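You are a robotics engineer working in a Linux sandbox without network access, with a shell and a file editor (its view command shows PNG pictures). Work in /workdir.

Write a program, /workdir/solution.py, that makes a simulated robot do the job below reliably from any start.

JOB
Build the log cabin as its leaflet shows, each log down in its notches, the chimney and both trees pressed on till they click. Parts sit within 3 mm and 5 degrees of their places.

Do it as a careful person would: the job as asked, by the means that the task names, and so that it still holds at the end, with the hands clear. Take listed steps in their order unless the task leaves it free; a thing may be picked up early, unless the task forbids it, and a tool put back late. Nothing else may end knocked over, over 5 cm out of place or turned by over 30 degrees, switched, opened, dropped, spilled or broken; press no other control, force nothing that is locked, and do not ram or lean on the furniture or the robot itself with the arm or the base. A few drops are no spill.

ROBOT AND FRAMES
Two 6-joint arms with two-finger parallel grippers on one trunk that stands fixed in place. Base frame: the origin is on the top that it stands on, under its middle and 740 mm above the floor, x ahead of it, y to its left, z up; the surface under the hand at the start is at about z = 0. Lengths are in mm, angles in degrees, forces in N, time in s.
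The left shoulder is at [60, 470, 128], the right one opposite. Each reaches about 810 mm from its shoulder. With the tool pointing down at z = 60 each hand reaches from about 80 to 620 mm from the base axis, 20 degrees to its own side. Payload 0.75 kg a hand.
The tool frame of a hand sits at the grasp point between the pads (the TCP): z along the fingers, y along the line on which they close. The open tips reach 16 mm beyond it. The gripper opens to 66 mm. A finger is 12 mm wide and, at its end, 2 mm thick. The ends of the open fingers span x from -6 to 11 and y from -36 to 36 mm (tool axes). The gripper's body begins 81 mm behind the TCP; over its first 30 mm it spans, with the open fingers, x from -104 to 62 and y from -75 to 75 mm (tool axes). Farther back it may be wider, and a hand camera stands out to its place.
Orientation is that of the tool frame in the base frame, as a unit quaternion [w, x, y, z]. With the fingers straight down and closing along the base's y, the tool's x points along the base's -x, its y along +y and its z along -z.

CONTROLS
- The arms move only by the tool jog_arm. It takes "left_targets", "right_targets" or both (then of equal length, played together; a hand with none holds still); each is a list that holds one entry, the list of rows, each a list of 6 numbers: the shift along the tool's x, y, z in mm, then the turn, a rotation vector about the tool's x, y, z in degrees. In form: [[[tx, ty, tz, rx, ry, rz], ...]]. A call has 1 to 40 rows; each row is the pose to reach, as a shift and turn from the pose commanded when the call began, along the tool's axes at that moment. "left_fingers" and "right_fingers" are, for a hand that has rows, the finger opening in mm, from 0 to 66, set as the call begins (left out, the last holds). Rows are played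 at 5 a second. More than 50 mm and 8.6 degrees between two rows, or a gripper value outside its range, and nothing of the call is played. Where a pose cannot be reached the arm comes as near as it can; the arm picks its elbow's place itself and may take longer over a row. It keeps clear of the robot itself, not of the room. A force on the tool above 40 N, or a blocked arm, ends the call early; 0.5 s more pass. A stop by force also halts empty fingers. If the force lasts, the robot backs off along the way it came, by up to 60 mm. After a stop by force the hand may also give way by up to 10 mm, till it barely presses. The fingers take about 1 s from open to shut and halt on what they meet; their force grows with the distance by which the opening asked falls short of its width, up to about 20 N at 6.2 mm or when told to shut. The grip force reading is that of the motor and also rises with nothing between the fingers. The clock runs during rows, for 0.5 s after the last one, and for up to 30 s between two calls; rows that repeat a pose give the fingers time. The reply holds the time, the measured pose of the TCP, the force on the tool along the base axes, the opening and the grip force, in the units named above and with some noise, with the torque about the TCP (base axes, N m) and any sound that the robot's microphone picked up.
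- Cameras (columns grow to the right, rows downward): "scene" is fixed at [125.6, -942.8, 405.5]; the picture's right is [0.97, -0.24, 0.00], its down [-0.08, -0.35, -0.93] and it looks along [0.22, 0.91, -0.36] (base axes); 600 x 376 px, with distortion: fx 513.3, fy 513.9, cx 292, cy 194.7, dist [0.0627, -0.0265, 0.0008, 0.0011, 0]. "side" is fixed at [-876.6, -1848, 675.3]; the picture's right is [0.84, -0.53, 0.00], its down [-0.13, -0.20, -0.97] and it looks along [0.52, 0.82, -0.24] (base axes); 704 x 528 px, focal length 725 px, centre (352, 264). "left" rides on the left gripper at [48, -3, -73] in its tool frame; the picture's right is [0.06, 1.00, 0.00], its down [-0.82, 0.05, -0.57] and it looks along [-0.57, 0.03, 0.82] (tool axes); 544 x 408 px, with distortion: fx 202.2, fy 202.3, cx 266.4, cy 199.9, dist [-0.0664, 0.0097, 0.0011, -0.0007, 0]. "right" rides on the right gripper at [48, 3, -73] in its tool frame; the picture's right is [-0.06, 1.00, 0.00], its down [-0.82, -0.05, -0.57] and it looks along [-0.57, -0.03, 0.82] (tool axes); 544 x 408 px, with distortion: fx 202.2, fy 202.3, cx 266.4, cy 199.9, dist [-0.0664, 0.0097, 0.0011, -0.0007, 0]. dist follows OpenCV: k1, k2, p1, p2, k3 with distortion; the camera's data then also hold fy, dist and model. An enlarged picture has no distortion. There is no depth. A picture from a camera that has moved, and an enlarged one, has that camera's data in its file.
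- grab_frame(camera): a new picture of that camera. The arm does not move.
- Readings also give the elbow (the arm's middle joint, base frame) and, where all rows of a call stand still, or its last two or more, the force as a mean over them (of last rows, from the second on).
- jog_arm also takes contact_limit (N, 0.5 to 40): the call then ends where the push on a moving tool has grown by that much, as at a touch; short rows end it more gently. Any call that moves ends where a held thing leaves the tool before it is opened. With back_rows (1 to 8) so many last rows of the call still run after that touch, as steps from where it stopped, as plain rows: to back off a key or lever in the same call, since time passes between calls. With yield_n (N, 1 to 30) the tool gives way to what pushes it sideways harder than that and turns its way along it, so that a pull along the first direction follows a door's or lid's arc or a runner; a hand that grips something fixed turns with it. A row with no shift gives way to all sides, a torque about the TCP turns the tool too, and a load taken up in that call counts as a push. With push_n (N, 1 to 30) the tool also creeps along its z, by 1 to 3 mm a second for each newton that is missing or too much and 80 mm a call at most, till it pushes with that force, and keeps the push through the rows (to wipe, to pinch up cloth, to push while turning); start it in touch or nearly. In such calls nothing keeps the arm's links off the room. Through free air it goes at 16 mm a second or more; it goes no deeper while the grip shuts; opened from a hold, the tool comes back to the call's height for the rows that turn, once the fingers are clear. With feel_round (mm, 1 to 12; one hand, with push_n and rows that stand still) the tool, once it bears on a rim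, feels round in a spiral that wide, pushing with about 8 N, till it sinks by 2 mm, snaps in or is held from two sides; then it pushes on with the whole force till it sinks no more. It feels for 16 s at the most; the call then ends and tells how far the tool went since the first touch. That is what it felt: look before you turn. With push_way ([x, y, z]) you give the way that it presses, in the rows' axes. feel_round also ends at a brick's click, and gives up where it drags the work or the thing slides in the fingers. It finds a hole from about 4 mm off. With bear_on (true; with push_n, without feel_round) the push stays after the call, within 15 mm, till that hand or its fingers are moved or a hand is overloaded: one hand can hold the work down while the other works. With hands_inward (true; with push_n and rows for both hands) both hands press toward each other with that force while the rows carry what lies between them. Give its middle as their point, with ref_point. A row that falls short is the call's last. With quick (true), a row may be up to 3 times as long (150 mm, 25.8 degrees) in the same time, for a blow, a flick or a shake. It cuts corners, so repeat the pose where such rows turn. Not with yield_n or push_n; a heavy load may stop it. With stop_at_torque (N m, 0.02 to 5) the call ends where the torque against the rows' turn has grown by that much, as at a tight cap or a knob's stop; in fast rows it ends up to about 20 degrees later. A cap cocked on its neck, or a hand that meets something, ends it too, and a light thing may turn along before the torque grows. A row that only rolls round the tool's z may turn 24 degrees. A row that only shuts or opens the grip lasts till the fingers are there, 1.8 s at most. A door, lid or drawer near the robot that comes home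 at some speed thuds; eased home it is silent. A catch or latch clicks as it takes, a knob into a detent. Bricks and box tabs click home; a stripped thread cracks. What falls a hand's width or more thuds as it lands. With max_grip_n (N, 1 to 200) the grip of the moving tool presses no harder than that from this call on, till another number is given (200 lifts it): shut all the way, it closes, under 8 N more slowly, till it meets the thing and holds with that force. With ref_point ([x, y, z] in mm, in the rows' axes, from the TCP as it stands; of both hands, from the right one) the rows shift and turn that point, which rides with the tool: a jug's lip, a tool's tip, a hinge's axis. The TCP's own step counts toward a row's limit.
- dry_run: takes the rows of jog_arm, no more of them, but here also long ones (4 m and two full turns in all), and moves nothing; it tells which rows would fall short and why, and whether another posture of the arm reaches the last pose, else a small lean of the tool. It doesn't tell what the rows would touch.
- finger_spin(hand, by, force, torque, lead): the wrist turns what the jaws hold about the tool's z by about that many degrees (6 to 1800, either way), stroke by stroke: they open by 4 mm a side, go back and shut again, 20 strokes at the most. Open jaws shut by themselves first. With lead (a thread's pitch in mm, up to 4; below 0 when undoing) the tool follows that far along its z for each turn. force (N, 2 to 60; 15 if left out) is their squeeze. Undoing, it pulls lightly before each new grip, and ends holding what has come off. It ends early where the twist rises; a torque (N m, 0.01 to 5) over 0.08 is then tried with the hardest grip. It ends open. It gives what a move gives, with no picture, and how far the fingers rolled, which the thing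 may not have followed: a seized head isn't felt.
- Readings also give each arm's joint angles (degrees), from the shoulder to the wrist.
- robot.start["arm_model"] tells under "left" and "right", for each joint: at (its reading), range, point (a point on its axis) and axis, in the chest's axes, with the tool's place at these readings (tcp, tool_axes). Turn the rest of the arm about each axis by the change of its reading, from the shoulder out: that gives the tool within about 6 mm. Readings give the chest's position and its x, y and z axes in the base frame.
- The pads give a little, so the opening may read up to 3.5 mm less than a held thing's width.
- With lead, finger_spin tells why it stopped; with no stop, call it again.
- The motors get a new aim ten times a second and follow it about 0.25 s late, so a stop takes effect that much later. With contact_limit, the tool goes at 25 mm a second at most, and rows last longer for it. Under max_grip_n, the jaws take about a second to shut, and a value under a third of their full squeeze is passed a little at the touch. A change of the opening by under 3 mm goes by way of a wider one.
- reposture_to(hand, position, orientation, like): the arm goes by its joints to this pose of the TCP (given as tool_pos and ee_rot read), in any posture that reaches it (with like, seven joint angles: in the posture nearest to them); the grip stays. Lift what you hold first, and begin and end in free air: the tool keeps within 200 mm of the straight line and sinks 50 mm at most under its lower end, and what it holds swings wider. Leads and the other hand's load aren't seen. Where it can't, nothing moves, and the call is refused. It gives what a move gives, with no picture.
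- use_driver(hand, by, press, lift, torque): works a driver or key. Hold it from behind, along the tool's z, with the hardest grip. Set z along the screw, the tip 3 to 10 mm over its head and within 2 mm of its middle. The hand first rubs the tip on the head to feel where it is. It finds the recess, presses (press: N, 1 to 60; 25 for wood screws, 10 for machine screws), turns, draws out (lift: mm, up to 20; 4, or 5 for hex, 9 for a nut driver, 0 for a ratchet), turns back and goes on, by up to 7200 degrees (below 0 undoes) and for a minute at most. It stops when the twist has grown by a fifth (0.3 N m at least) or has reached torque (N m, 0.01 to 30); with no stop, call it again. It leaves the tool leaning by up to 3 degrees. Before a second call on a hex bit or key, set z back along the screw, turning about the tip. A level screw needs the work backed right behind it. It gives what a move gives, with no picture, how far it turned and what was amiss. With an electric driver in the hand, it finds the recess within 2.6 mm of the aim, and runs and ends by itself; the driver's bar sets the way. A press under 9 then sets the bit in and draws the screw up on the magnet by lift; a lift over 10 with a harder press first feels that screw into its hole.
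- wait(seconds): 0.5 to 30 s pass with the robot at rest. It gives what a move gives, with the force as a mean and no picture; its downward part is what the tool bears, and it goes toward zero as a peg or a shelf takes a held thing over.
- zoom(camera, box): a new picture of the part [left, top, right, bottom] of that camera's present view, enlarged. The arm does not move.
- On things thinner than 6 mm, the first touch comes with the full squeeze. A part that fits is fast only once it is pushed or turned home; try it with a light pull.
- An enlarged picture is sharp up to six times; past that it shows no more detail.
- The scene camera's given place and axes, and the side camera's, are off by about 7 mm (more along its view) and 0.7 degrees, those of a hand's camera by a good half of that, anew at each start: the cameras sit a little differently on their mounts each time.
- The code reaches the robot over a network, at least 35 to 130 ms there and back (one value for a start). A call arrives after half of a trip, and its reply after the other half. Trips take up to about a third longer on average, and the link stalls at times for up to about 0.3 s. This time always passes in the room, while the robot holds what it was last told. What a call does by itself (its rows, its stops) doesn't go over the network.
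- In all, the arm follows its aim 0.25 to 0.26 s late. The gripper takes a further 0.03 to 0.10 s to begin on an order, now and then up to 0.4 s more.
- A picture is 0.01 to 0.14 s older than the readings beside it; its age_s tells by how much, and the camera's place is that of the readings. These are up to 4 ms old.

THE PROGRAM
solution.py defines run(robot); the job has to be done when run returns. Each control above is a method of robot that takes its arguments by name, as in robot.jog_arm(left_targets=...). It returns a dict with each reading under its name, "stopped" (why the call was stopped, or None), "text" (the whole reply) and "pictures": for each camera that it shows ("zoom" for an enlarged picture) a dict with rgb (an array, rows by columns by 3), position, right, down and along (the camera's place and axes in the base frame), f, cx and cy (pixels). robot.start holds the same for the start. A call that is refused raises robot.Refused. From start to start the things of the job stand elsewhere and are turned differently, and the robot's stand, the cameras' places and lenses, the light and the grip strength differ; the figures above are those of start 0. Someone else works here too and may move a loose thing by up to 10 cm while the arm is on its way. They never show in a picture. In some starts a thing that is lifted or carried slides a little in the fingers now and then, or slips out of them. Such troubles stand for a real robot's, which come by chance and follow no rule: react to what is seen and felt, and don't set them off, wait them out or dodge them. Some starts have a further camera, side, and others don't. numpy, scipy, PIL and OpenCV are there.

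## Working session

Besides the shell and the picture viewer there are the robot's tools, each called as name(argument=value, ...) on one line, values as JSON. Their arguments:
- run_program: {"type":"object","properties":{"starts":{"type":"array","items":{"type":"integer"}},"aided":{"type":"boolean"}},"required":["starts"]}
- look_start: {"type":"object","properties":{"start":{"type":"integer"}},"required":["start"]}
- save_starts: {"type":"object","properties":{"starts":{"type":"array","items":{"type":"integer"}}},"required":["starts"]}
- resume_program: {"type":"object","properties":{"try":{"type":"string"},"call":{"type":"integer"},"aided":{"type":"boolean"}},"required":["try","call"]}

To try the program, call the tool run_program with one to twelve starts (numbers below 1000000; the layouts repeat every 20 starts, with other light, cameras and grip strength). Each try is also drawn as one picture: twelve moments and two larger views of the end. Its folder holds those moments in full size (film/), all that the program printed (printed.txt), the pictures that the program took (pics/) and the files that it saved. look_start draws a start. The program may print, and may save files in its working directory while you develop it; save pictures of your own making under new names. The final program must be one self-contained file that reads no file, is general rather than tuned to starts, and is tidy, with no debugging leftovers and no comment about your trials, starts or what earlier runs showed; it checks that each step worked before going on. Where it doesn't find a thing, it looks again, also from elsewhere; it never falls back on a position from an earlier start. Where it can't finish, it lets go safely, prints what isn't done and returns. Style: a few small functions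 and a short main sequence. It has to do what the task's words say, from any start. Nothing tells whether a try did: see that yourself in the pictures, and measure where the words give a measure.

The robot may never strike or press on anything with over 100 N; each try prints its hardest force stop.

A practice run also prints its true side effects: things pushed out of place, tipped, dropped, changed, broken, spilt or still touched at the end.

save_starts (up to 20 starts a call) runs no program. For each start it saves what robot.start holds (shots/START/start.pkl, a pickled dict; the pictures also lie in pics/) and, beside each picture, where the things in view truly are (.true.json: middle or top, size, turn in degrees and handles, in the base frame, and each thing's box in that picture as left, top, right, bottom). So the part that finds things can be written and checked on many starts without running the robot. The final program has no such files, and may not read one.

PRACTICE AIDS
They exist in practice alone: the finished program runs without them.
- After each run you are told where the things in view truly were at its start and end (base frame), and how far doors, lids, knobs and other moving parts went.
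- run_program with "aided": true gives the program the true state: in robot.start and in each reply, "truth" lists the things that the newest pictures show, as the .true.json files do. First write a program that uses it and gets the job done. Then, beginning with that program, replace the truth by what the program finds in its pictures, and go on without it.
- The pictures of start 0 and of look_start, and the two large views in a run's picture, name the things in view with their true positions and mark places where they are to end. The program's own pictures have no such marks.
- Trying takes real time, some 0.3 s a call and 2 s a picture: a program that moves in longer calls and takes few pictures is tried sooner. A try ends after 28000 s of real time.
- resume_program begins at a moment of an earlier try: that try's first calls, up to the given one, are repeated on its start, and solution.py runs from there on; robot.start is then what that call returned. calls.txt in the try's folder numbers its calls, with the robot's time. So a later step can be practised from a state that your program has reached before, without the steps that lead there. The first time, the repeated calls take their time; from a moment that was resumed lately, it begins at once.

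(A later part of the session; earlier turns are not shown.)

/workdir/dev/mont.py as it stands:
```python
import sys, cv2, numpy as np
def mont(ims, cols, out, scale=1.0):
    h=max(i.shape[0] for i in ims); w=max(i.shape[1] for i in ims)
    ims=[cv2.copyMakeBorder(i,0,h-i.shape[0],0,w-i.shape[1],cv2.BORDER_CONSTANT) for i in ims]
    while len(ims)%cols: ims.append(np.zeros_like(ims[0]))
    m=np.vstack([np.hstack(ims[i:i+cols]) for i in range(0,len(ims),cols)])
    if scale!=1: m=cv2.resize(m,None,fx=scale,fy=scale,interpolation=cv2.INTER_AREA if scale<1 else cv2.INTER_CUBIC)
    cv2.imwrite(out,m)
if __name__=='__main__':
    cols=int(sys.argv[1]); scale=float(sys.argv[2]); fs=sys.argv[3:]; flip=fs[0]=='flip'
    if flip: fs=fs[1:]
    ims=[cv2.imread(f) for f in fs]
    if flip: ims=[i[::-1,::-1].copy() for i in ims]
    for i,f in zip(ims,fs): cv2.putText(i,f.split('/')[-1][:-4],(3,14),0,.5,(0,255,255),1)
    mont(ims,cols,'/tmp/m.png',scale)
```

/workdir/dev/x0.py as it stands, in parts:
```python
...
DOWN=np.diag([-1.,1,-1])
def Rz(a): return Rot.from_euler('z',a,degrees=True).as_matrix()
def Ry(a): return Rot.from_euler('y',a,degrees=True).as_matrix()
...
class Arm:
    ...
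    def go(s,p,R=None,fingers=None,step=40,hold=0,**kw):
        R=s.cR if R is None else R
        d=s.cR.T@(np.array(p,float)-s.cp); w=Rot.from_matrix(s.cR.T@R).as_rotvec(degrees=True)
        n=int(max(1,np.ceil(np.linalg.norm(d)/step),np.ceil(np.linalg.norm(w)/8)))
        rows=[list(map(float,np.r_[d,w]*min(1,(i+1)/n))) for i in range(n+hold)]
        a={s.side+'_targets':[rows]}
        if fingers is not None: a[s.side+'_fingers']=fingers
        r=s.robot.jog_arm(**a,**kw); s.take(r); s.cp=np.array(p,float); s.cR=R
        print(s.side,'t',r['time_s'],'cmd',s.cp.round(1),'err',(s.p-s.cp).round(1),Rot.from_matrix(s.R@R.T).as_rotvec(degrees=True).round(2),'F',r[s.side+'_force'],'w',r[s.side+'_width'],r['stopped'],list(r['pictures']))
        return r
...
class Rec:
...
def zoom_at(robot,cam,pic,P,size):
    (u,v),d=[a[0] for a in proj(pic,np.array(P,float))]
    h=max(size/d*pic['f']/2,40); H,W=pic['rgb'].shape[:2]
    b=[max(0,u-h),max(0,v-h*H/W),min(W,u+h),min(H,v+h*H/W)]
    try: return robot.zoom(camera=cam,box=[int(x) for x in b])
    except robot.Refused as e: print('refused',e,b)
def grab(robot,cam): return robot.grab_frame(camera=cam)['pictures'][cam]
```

View /tmp/m1.png

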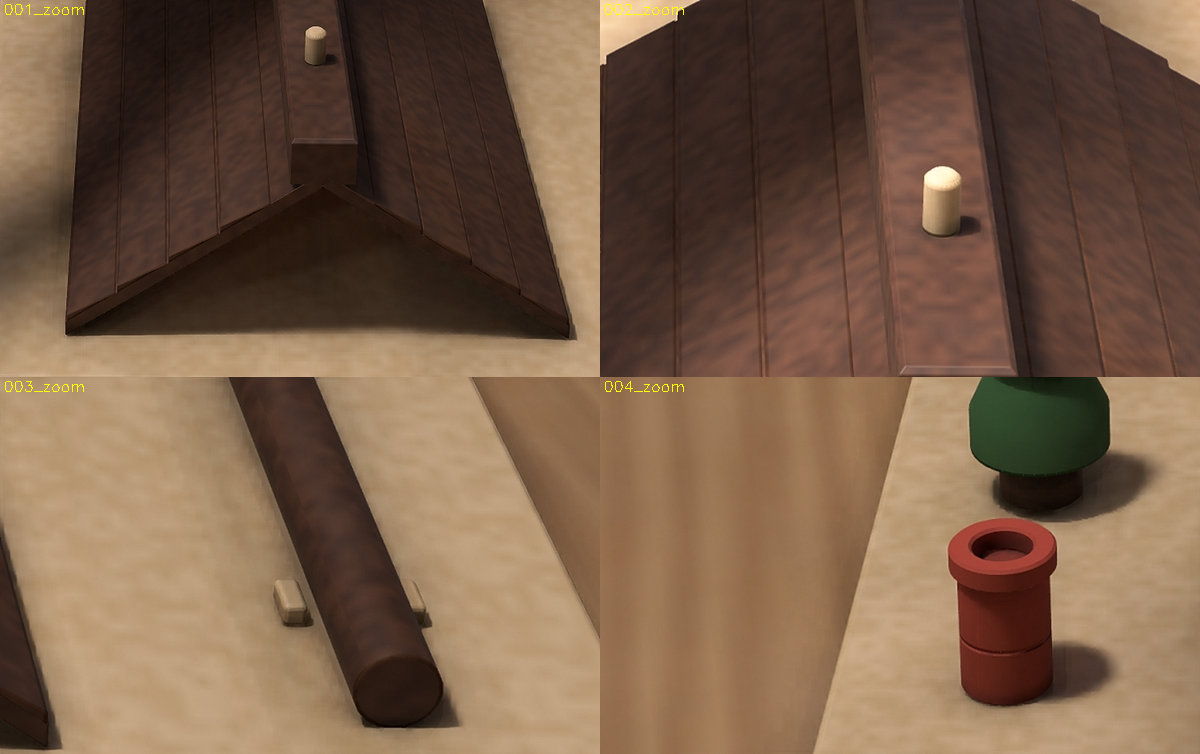

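View /tmp/m2.png

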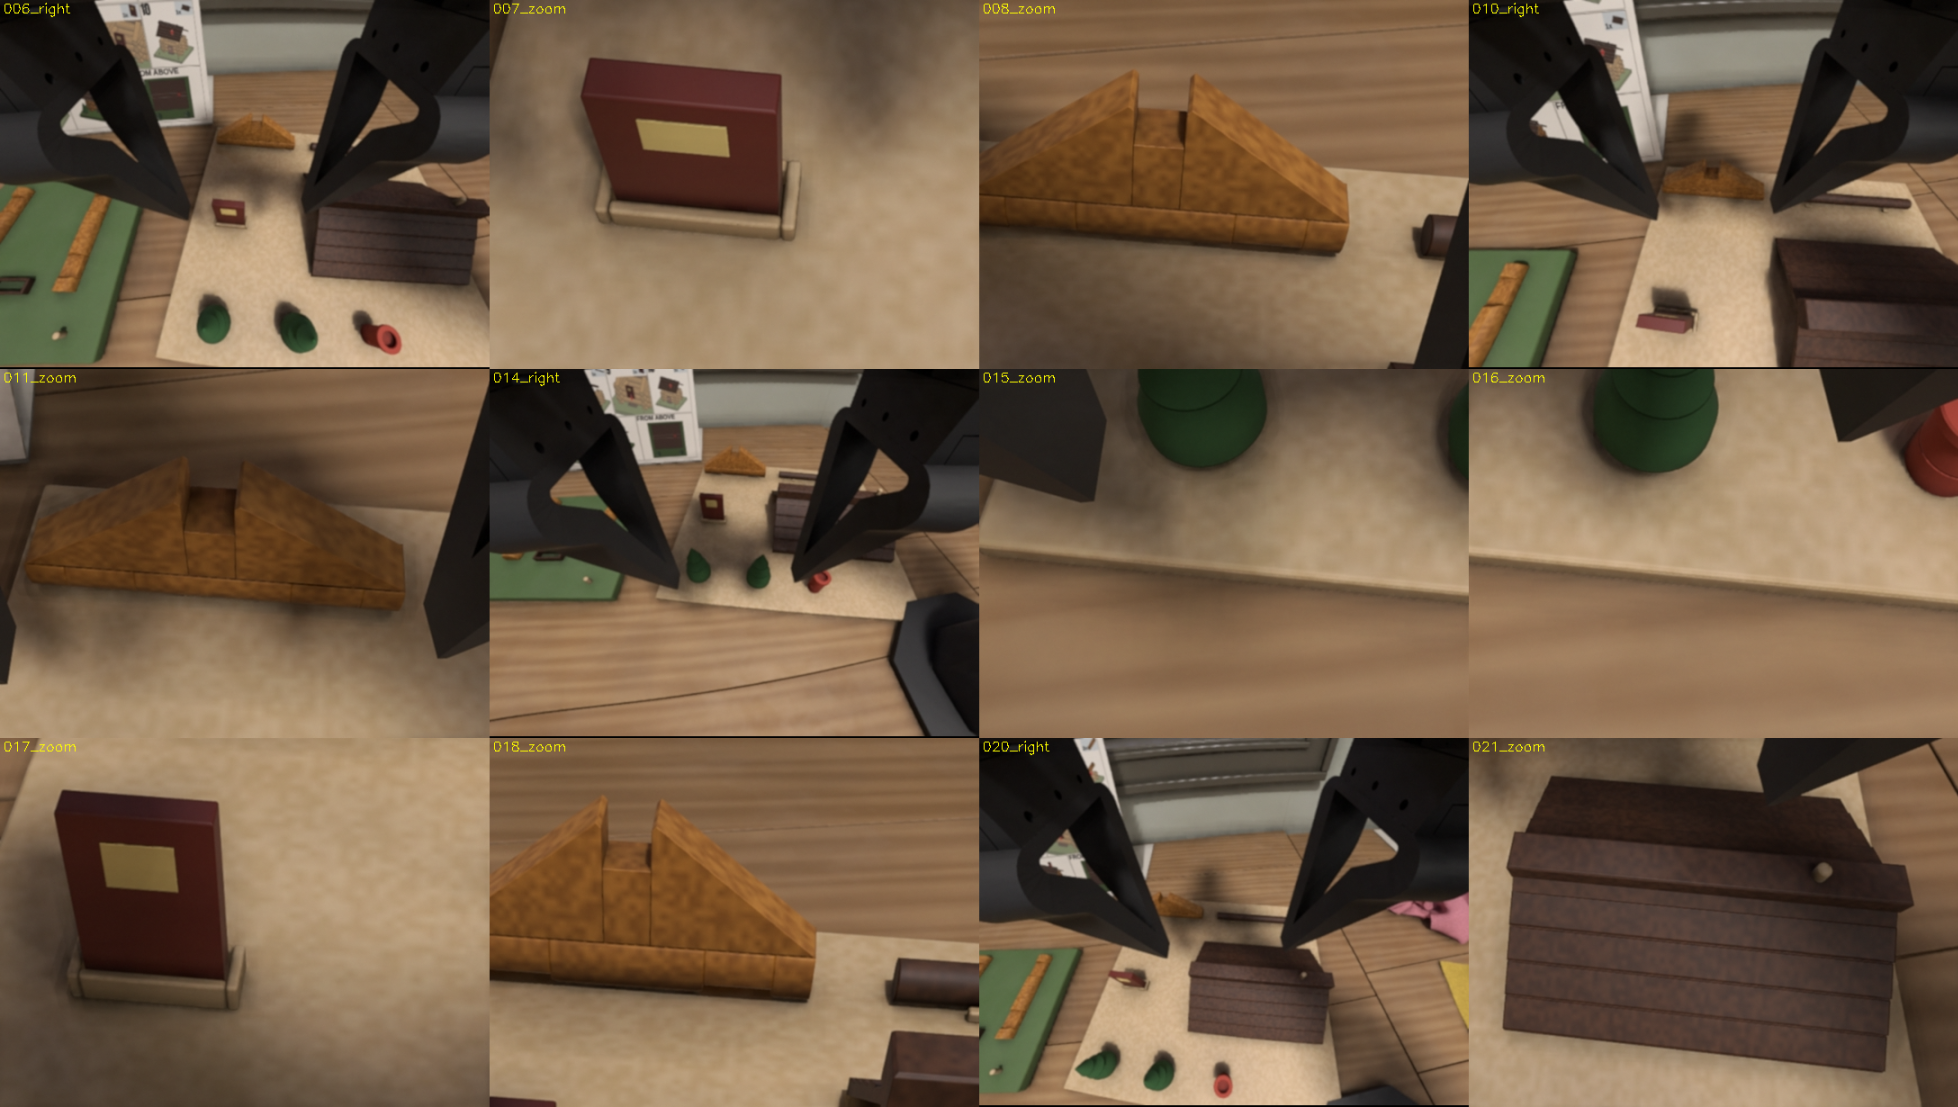

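View /tmp/m3.png

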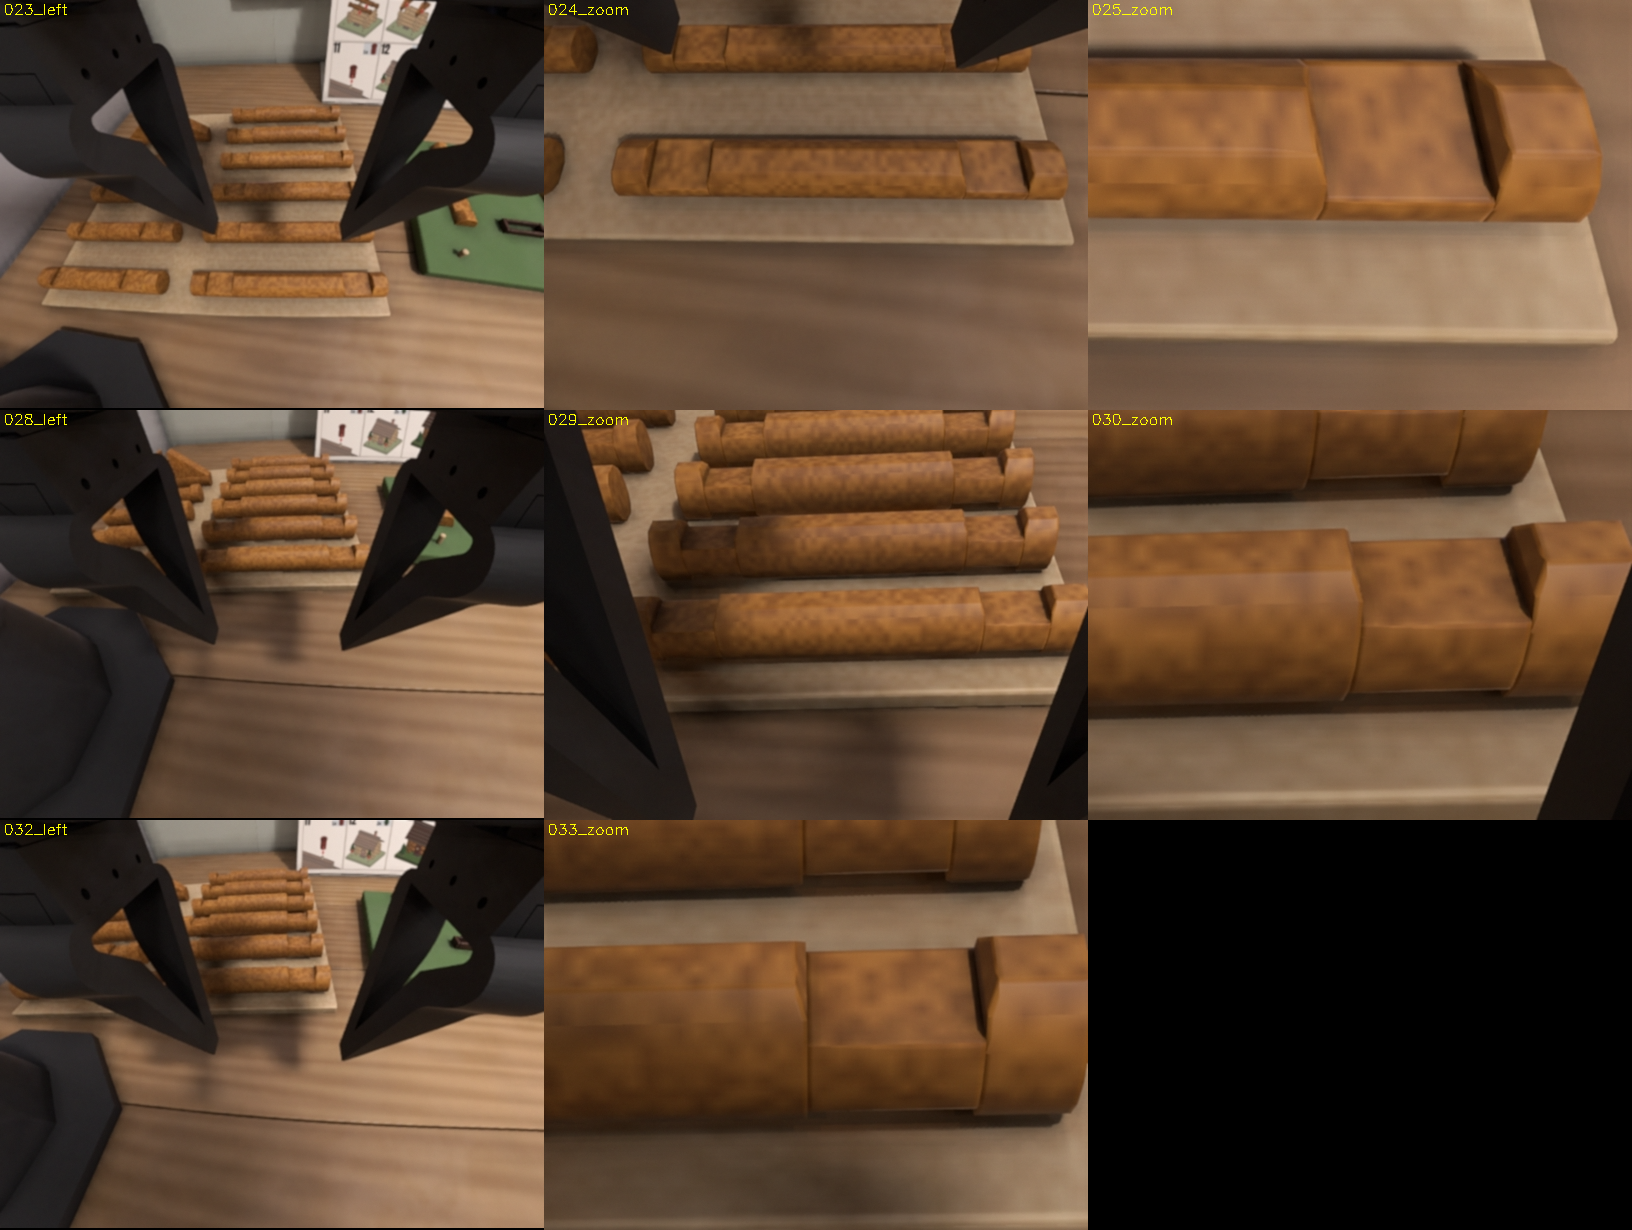

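View /tmp/m4.png

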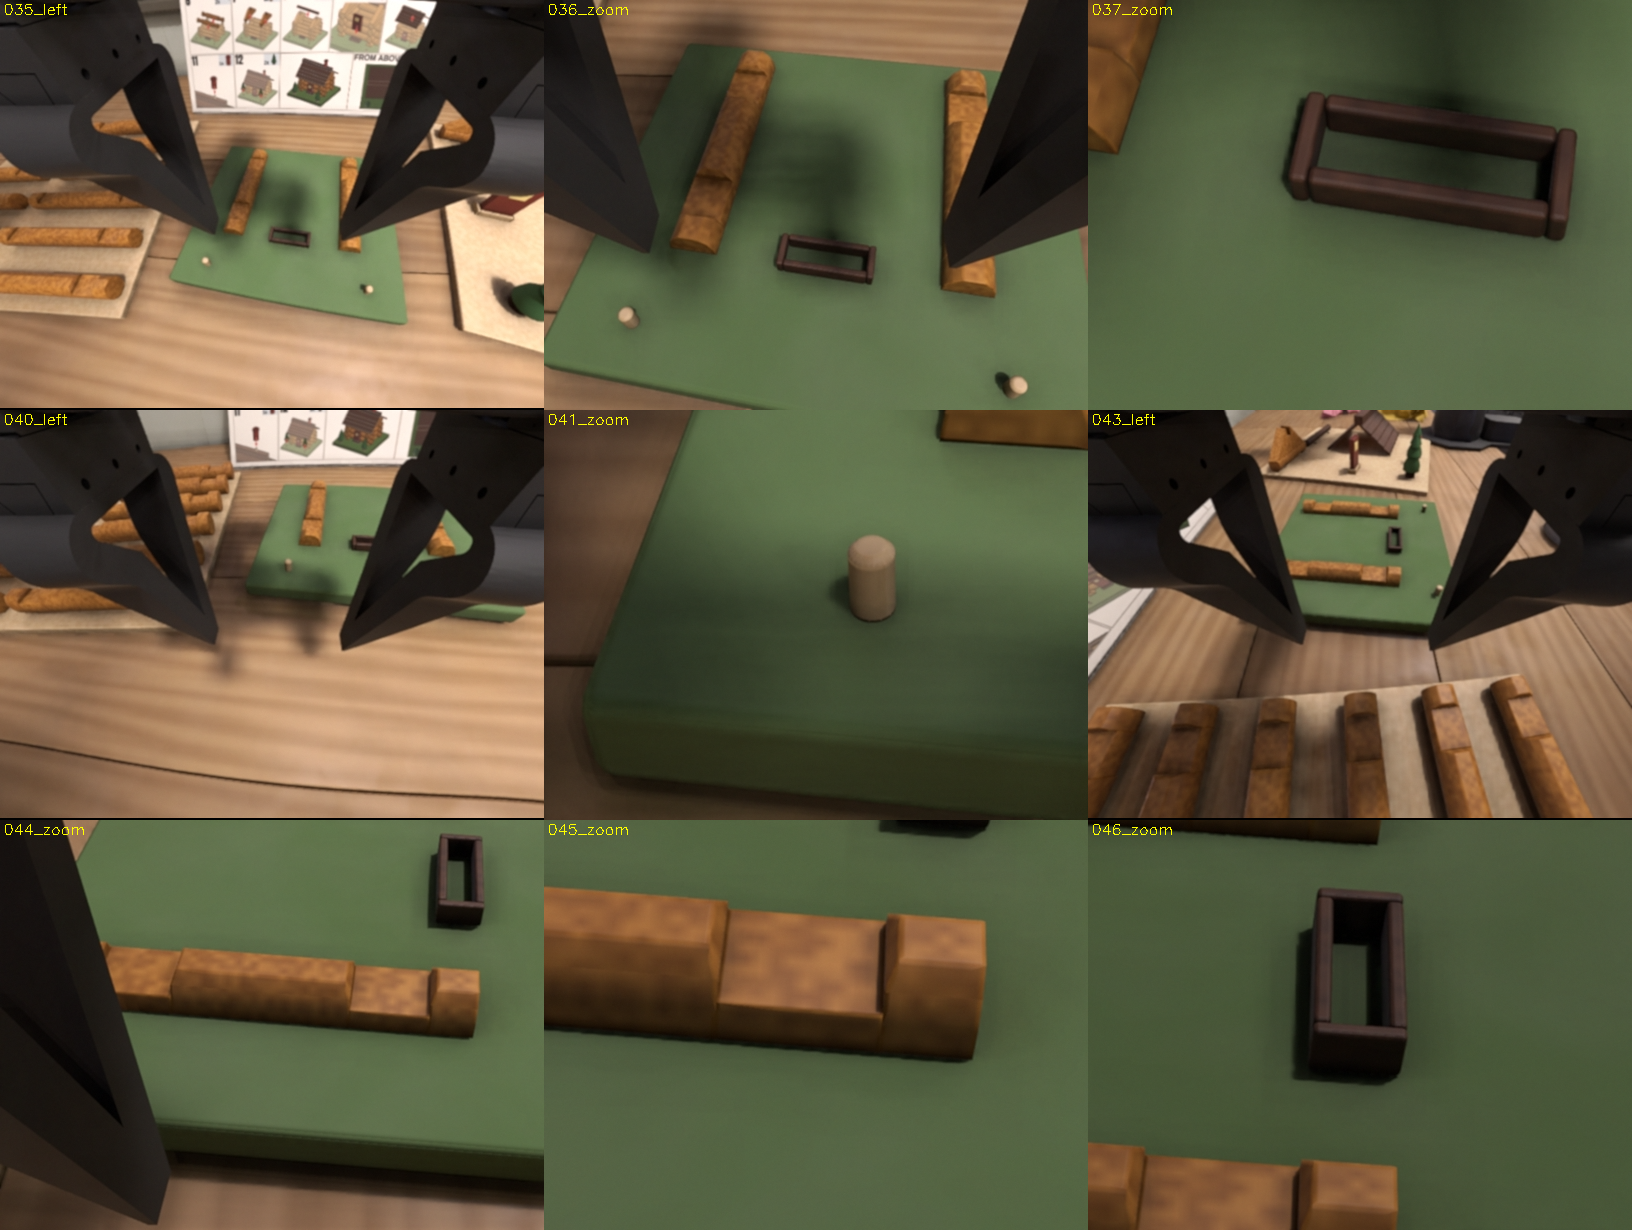

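```bash
cd /workdir; cat dev/x0.py > solution.py; sed -i 's/^        print(s.side/        if 0: print(s.side/' solution.py; cat >> solution.py <<'E'
import time
def run(robot):
    robot=Rec(robot); t0=time.time()
    L=Arm(robot,'left'); Rr=Arm(robot,'right')
    def view(A,p,R,items=(),f=None):
        A.go(p,R,hold=2,fingers=f); pic=grab(robot,A.side)
        for P,s in items: zoom_at(robot,A.side,pic,P,s)
    L.go([300,250,200],Rz(-90)@DOWN)
    Rr.go([300,-130,200],Rz(90)@Ry(-40)@DOWN)
    L.go([300,60,150],Rz(-90)@DOWN)
    view(Rr,[300,-130,170],Rz(90)@Ry(-40)@DOWN,[([300,60,180],200),([300,60,145],90)])
    L.go([300,60,150],DOWN,fingers=22)
    view(Rr,[300,-130,170],None,[([300,60,180],200),([300,60,145],90)])
    Rr.go([300,-250,200],DOWN)
    for f in (66,44,22,8,0):
        L.go([430,60,150],Ry(-15)@DOWN,fingers=f,hold=4); grab(robot,'left')
    view(L,[250,45,130],DOWN,f=66)
    view(L,[230,-10,130],Rz(-90)@DOWN)
    view(L,[230,-10,50],Rz(-90)@Ry(-35)@DOWN,[([230,-160,35],90),([338,-188,35],90),([470,-240,37],90),([330,-280,40],190)])
    L.go([230,100,150],DOWN)
    L.go([160,110,100],Ry(-35)@DOWN)
    view(L,[190,110,35],Ry(-35)@DOWN,[([297,109,21],50),([255,130,18],50)])
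    L.go([230,200,150],DOWN)
    L.go([280,150,150],Rz(90)@DOWN)
    view(L,[280,150,60],Rz(90)@Ry(-15)@DOWN,[([280,216,21],50)])
    L.go([280,150,150],Rz(90)@DOWN)
    L.go([300,150,150],DOWN)
    p=np.array([330.,45,110]); R=Rz(-96)@DOWN
    view(L,p,R)
    for ax in range(3):
        for d in (2,2,2,2,-2,-2,-2,-2,-2,-2,2,2):
            p[ax]+=d; view(L,p,R)
    for q,a,t in [([330,45,70],-96,0),([330,45,170],-96,0),([390,45,110],-96,0),([390,45,110],-96,-20),([350,105,110],-6,0),([350,-15,110],-6,0),([280,-15,110],-6,0),([280,105,110],-6,0),([280,105,210],-6,0),([280,45,160],-50,15)]:
        view(L,q,Rz(a)@Ry(t)@DOWN)
    L.go([300,300,200],DOWN)
    for q,a,t in [([280,-30,150],0,0),([250,-30,100],0,0),([330,-15,110],0,0),([290,45,100],0,0),([330,45,150],84,-20),([330,45,100],84,-20),([300,0,100],84,0)]:
        view(Rr,q,Rz(a)@Ry(t)@DOWN)
    print(time.time()-t0)
E
```

```text
(no output)
```

run_program(starts=[0,20], aided=true)

```text
start 0: the program ran to its end; ended at 134 s after 155 calls; force stops 0; side effects: none; picture: runs/005_start0/film.png
truly, at the start (base frame, mm): cabin base middle [328.0, 45.0, 15.0], turned -96.0 degrees; long log middle [221.0, 298.0, 21.0], turned -86.0 degrees; long log middle [274.0, 301.0, 21.0], turned -86.0 degrees; short log middle [210.0, 478.0, 21.0], turned -86.0 degrees; short log middle [263.0, 481.0, 21.0], turned -86.0 degrees; long log middle [327.0, 305.0, 21.0], turned -86.0 degrees; long log middle [380.0, 308.0, 21.0], turned -86.0 degrees; short log middle [315.0, 484.0, 21.0], turned -86.0 degrees; short log middle [368.0, 488.0, 21.0], turned -86.0 degrees; long log middle [433.0, 311.0, 21.0], turned -86.0 degrees; long log middle [486.0, 315.0, 21.0], turned -86.0 degrees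; gable middle [429.0, 491.0, 37.0], turned -86.0 degrees; gable middle [470.0, -240.0, 37.0], turned -104.0 degrees; ridge pole middle [430.0, -405.0, 16.0], turned -104.0 degrees; cabin door panel middle [338.0, -188.0, 35.0], turned -104.0 degrees; cabin roof middle [309.0, -371.0, 46.0], turned -104.0 degrees
truly, at the end (base frame, mm): cabin base middle [328.0, 45.0, 15.0], turned -96.0 degrees; long log middle [221.0, 298.0, 21.0], turned -86.0 degrees; long log middle [274.0, 301.0, 21.0], turned -86.0 degrees; short log middle [210.0, 478.0, 21.0], turned -86.0 degrees; short log middle [263.0, 481.0, 21.0], turned -86.0 degrees; long log middle [327.0, 305.0, 21.0], turned -86.0 degrees; long log middle [380.0, 308.0, 21.0], turned -86.0 degrees; short log middle [315.0, 484.0, 21.0], turned -86.0 degrees; short log middle [368.0, 488.0, 21.0], turned -86.0 degrees; long log middle [433.0, 311.0, 21.0], turned -86.0 degrees; long log middle [486.0, 315.0, 21.0], turned -86.0 degrees; gable middle [429.0, 491.0, 37.0], turned -86.0 degrees; gable middle [470.0, -240.0, 37.0], turned -104.0 degrees; ridge pole middle [430.0, -405.0, 16.0], turned -104.0 degrees; cabin door panel middle [338.0, -188.0, 35.0], turned -104.0 degrees; cabin roof middle [309.0, -371.0, 46.0], turned -104.0 degrees
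124.33094024658203

start 20: the program ran to its end; ended at 131 s after 155 calls; force stops 0; side effects: none; picture: runs/005_start20/film.png
truly, at the start (base frame, mm): cabin base middle [328.0, 45.0, 15.0], turned -96.0 degrees; long log middle [221.0, 298.0, 21.0], turned -86.0 degrees; long log middle [274.0, 301.0, 21.0], turned -86.0 degrees; short log middle [210.0, 478.0, 21.0], turned -86.0 degrees; short log middle [263.0, 481.0, 21.0], turned -86.0 degrees; long log middle [327.0, 305.0, 21.0], turned -86.0 degrees; long log middle [380.0, 308.0, 21.0], turned -86.0 degrees; short log middle [316.0, 484.0, 21.0], turned -86.0 degrees; short log middle [369.0, 487.0, 21.0], turned -86.0 degrees; long log middle [433.0, 311.0, 21.0], turned -86.0 degrees; long log middle [486.0, 314.0, 21.0], turned -86.0 degrees; gable middle [429.0, 491.0, 37.0], turned -86.0 degrees; gable middle [470.0, -240.0, 37.0], turned -104.0 degrees; ridge pole middle [430.0, -406.0, 16.0], turned -104.0 degrees; cabin door panel middle [338.0, -188.0, 35.0], turned -104.0 degrees; cabin roof middle [309.0, -371.0, 46.0], turned -104.0 degrees
truly, at the end (base frame, mm): cabin base middle [328.0, 45.0, 15.0], turned -96.0 degrees; long log middle [221.0, 298.0, 21.0], turned -86.0 degrees; long log middle [274.0, 301.0, 21.0], turned -86.0 degrees; short log middle [210.0, 478.0, 21.0], turned -86.0 degrees; short log middle [263.0, 481.0, 21.0], turned -86.0 degrees; long log middle [327.0, 305.0, 21.0], turned -86.0 degrees; long log middle [380.0, 308.0, 21.0], turned -86.0 degrees; short log middle [316.0, 484.0, 21.0], turned -86.0 degrees; short log middle [369.0, 487.0, 21.0], turned -86.0 degrees; long log middle [433.0, 311.0, 21.0], turned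 -86.0 degrees; long log middle [486.0, 314.0, 21.0], turned -86.0 degrees; gable middle [429.0, 491.0, 37.0], turned -86.0 degrees; gable middle [470.0, -240.0, 37.0], turned -104.0 degrees; ridge pole middle [430.0, -406.0, 16.0], turned -104.0 degrees; cabin door panel middle [338.0, -188.0, 35.0], turned -104.0 degrees; cabin roof middle [309.0, -371.0, 46.0], turned -104.0 degrees
119.52892661094666
```

```bash
cd /workdir; ls runs; F=($(ls runs/005_start0/pics/*.png | grep -v 000_)); echo ${#F[@]}; python3 dev/mont.py 4 0.8 flip ${F[@]:0:11}; cp /tmp/m.png /tmp/m1.png;  python3 dev/mont.py 4 0.9 flip ${F[@]:13:11}; cp /tmp/m.png /tmp/m2.png
```

```text
002_start0
003_start0
004_start0
005_start0
005_start20
77
```

View /tmp/m1.png

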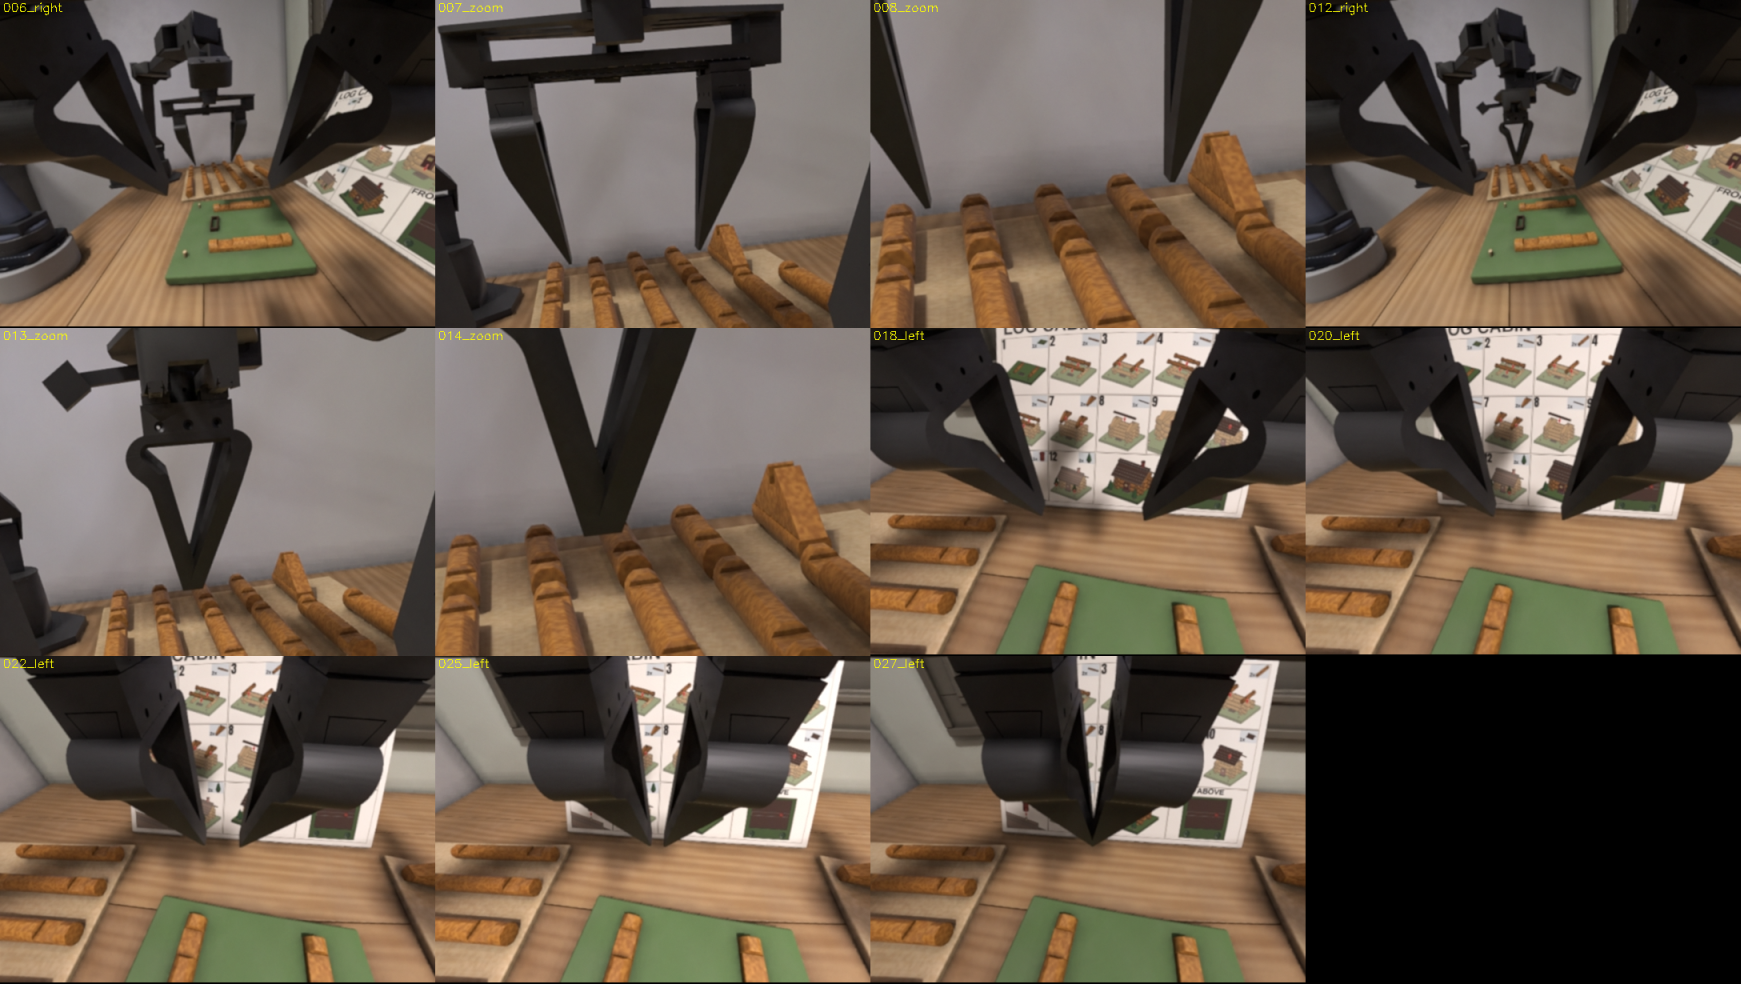

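View /tmp/m2.png

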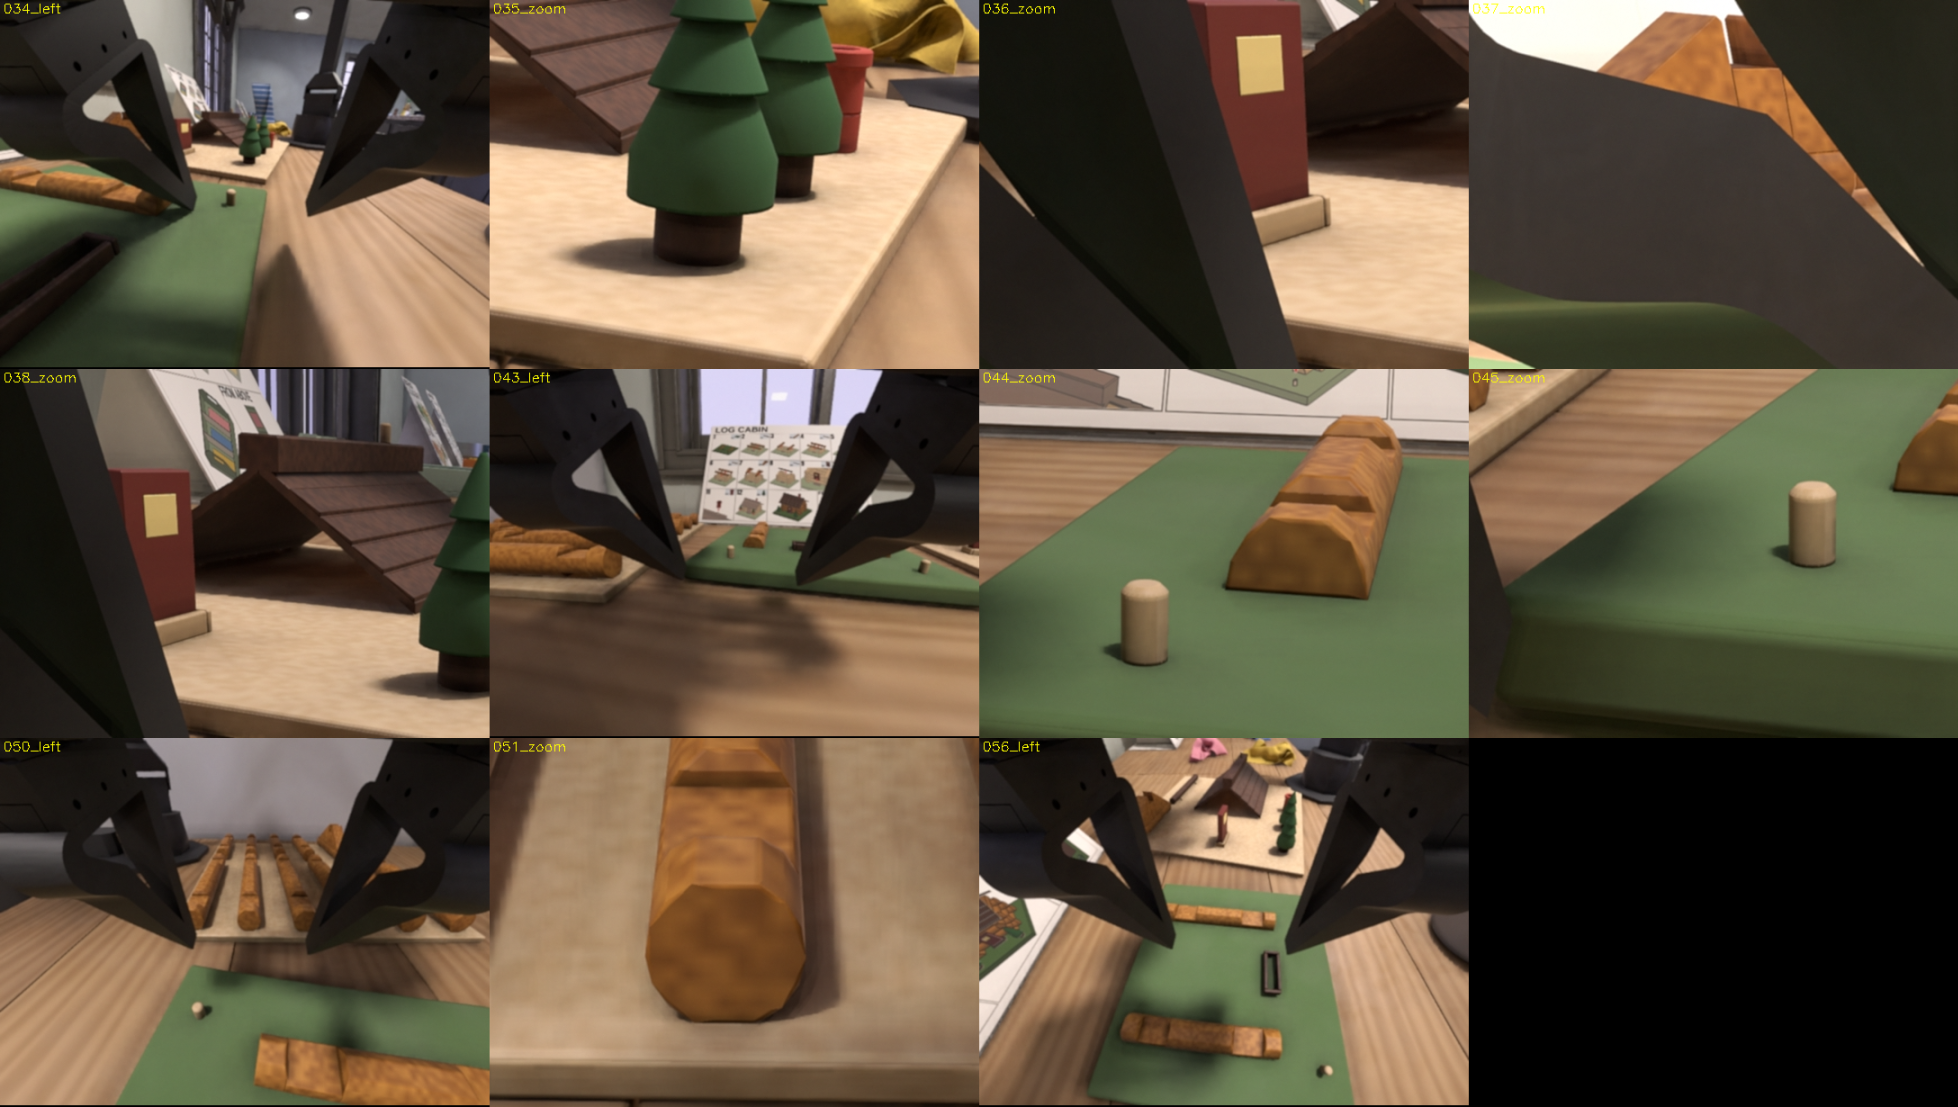

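```bash
cd /workdir; python3 dev/mont.py 5 0.7 flip $(for s in 1 2 3 4 5 6 7 8 9 10; do echo shots/$s/pics/000_left.png; done; for s in 10 11 12 13 14 15 16 17 18 19; do echo shots/$s/pics/000_right.png; done); for s in 1 2 3 4 5 6; do cat shots/$s/pics/000_left.json | cut -c130-; echo; done
```

```text
1, -0.8239], "f": 202.2, "cx": 266.4, "cy": 199.9, "fy": 202.3, "dist": [-0.0664, 0.0097, 0.0011, -0.0007, 0], "model": "radial", "age_s": 0.044}

1, -0.822], "f": 202.2, "cx": 266.4, "cy": 199.9, "fy": 202.3, "dist": [-0.0664, 0.0097, 0.0011, -0.0007, 0], "model": "radial", "age_s": 0.024}

, -0.8221], "f": 202.2, "cx": 266.4, "cy": 199.9, "fy": 202.3, "dist": [-0.0664, 0.0097, 0.0011, -0.0007, 0], "model": "radial", "age_s": 0.044}

, -0.821], "f": 202.2, "cx": 266.4, "cy": 199.9, "fy": 202.3, "dist": [-0.0664, 0.0097, 0.0011, -0.0007, 0], "model": "radial", "age_s": 0.097}

7, -0.8225], "f": 202.2, "cx": 266.4, "cy": 199.9, "fy": 202.3, "dist": [-0.0664, 0.0097, 0.0011, -0.0007, 0], "model": "radial", "age_s": 0.117}

, -0.8223], "f": 202.2, "cx": 266.4, "cy": 199.9, "fy": 202.3, "dist": [-0.0664, 0.0097, 0.0011, -0.0007, 0], "model": "radial", "age_s": 0.024}
```

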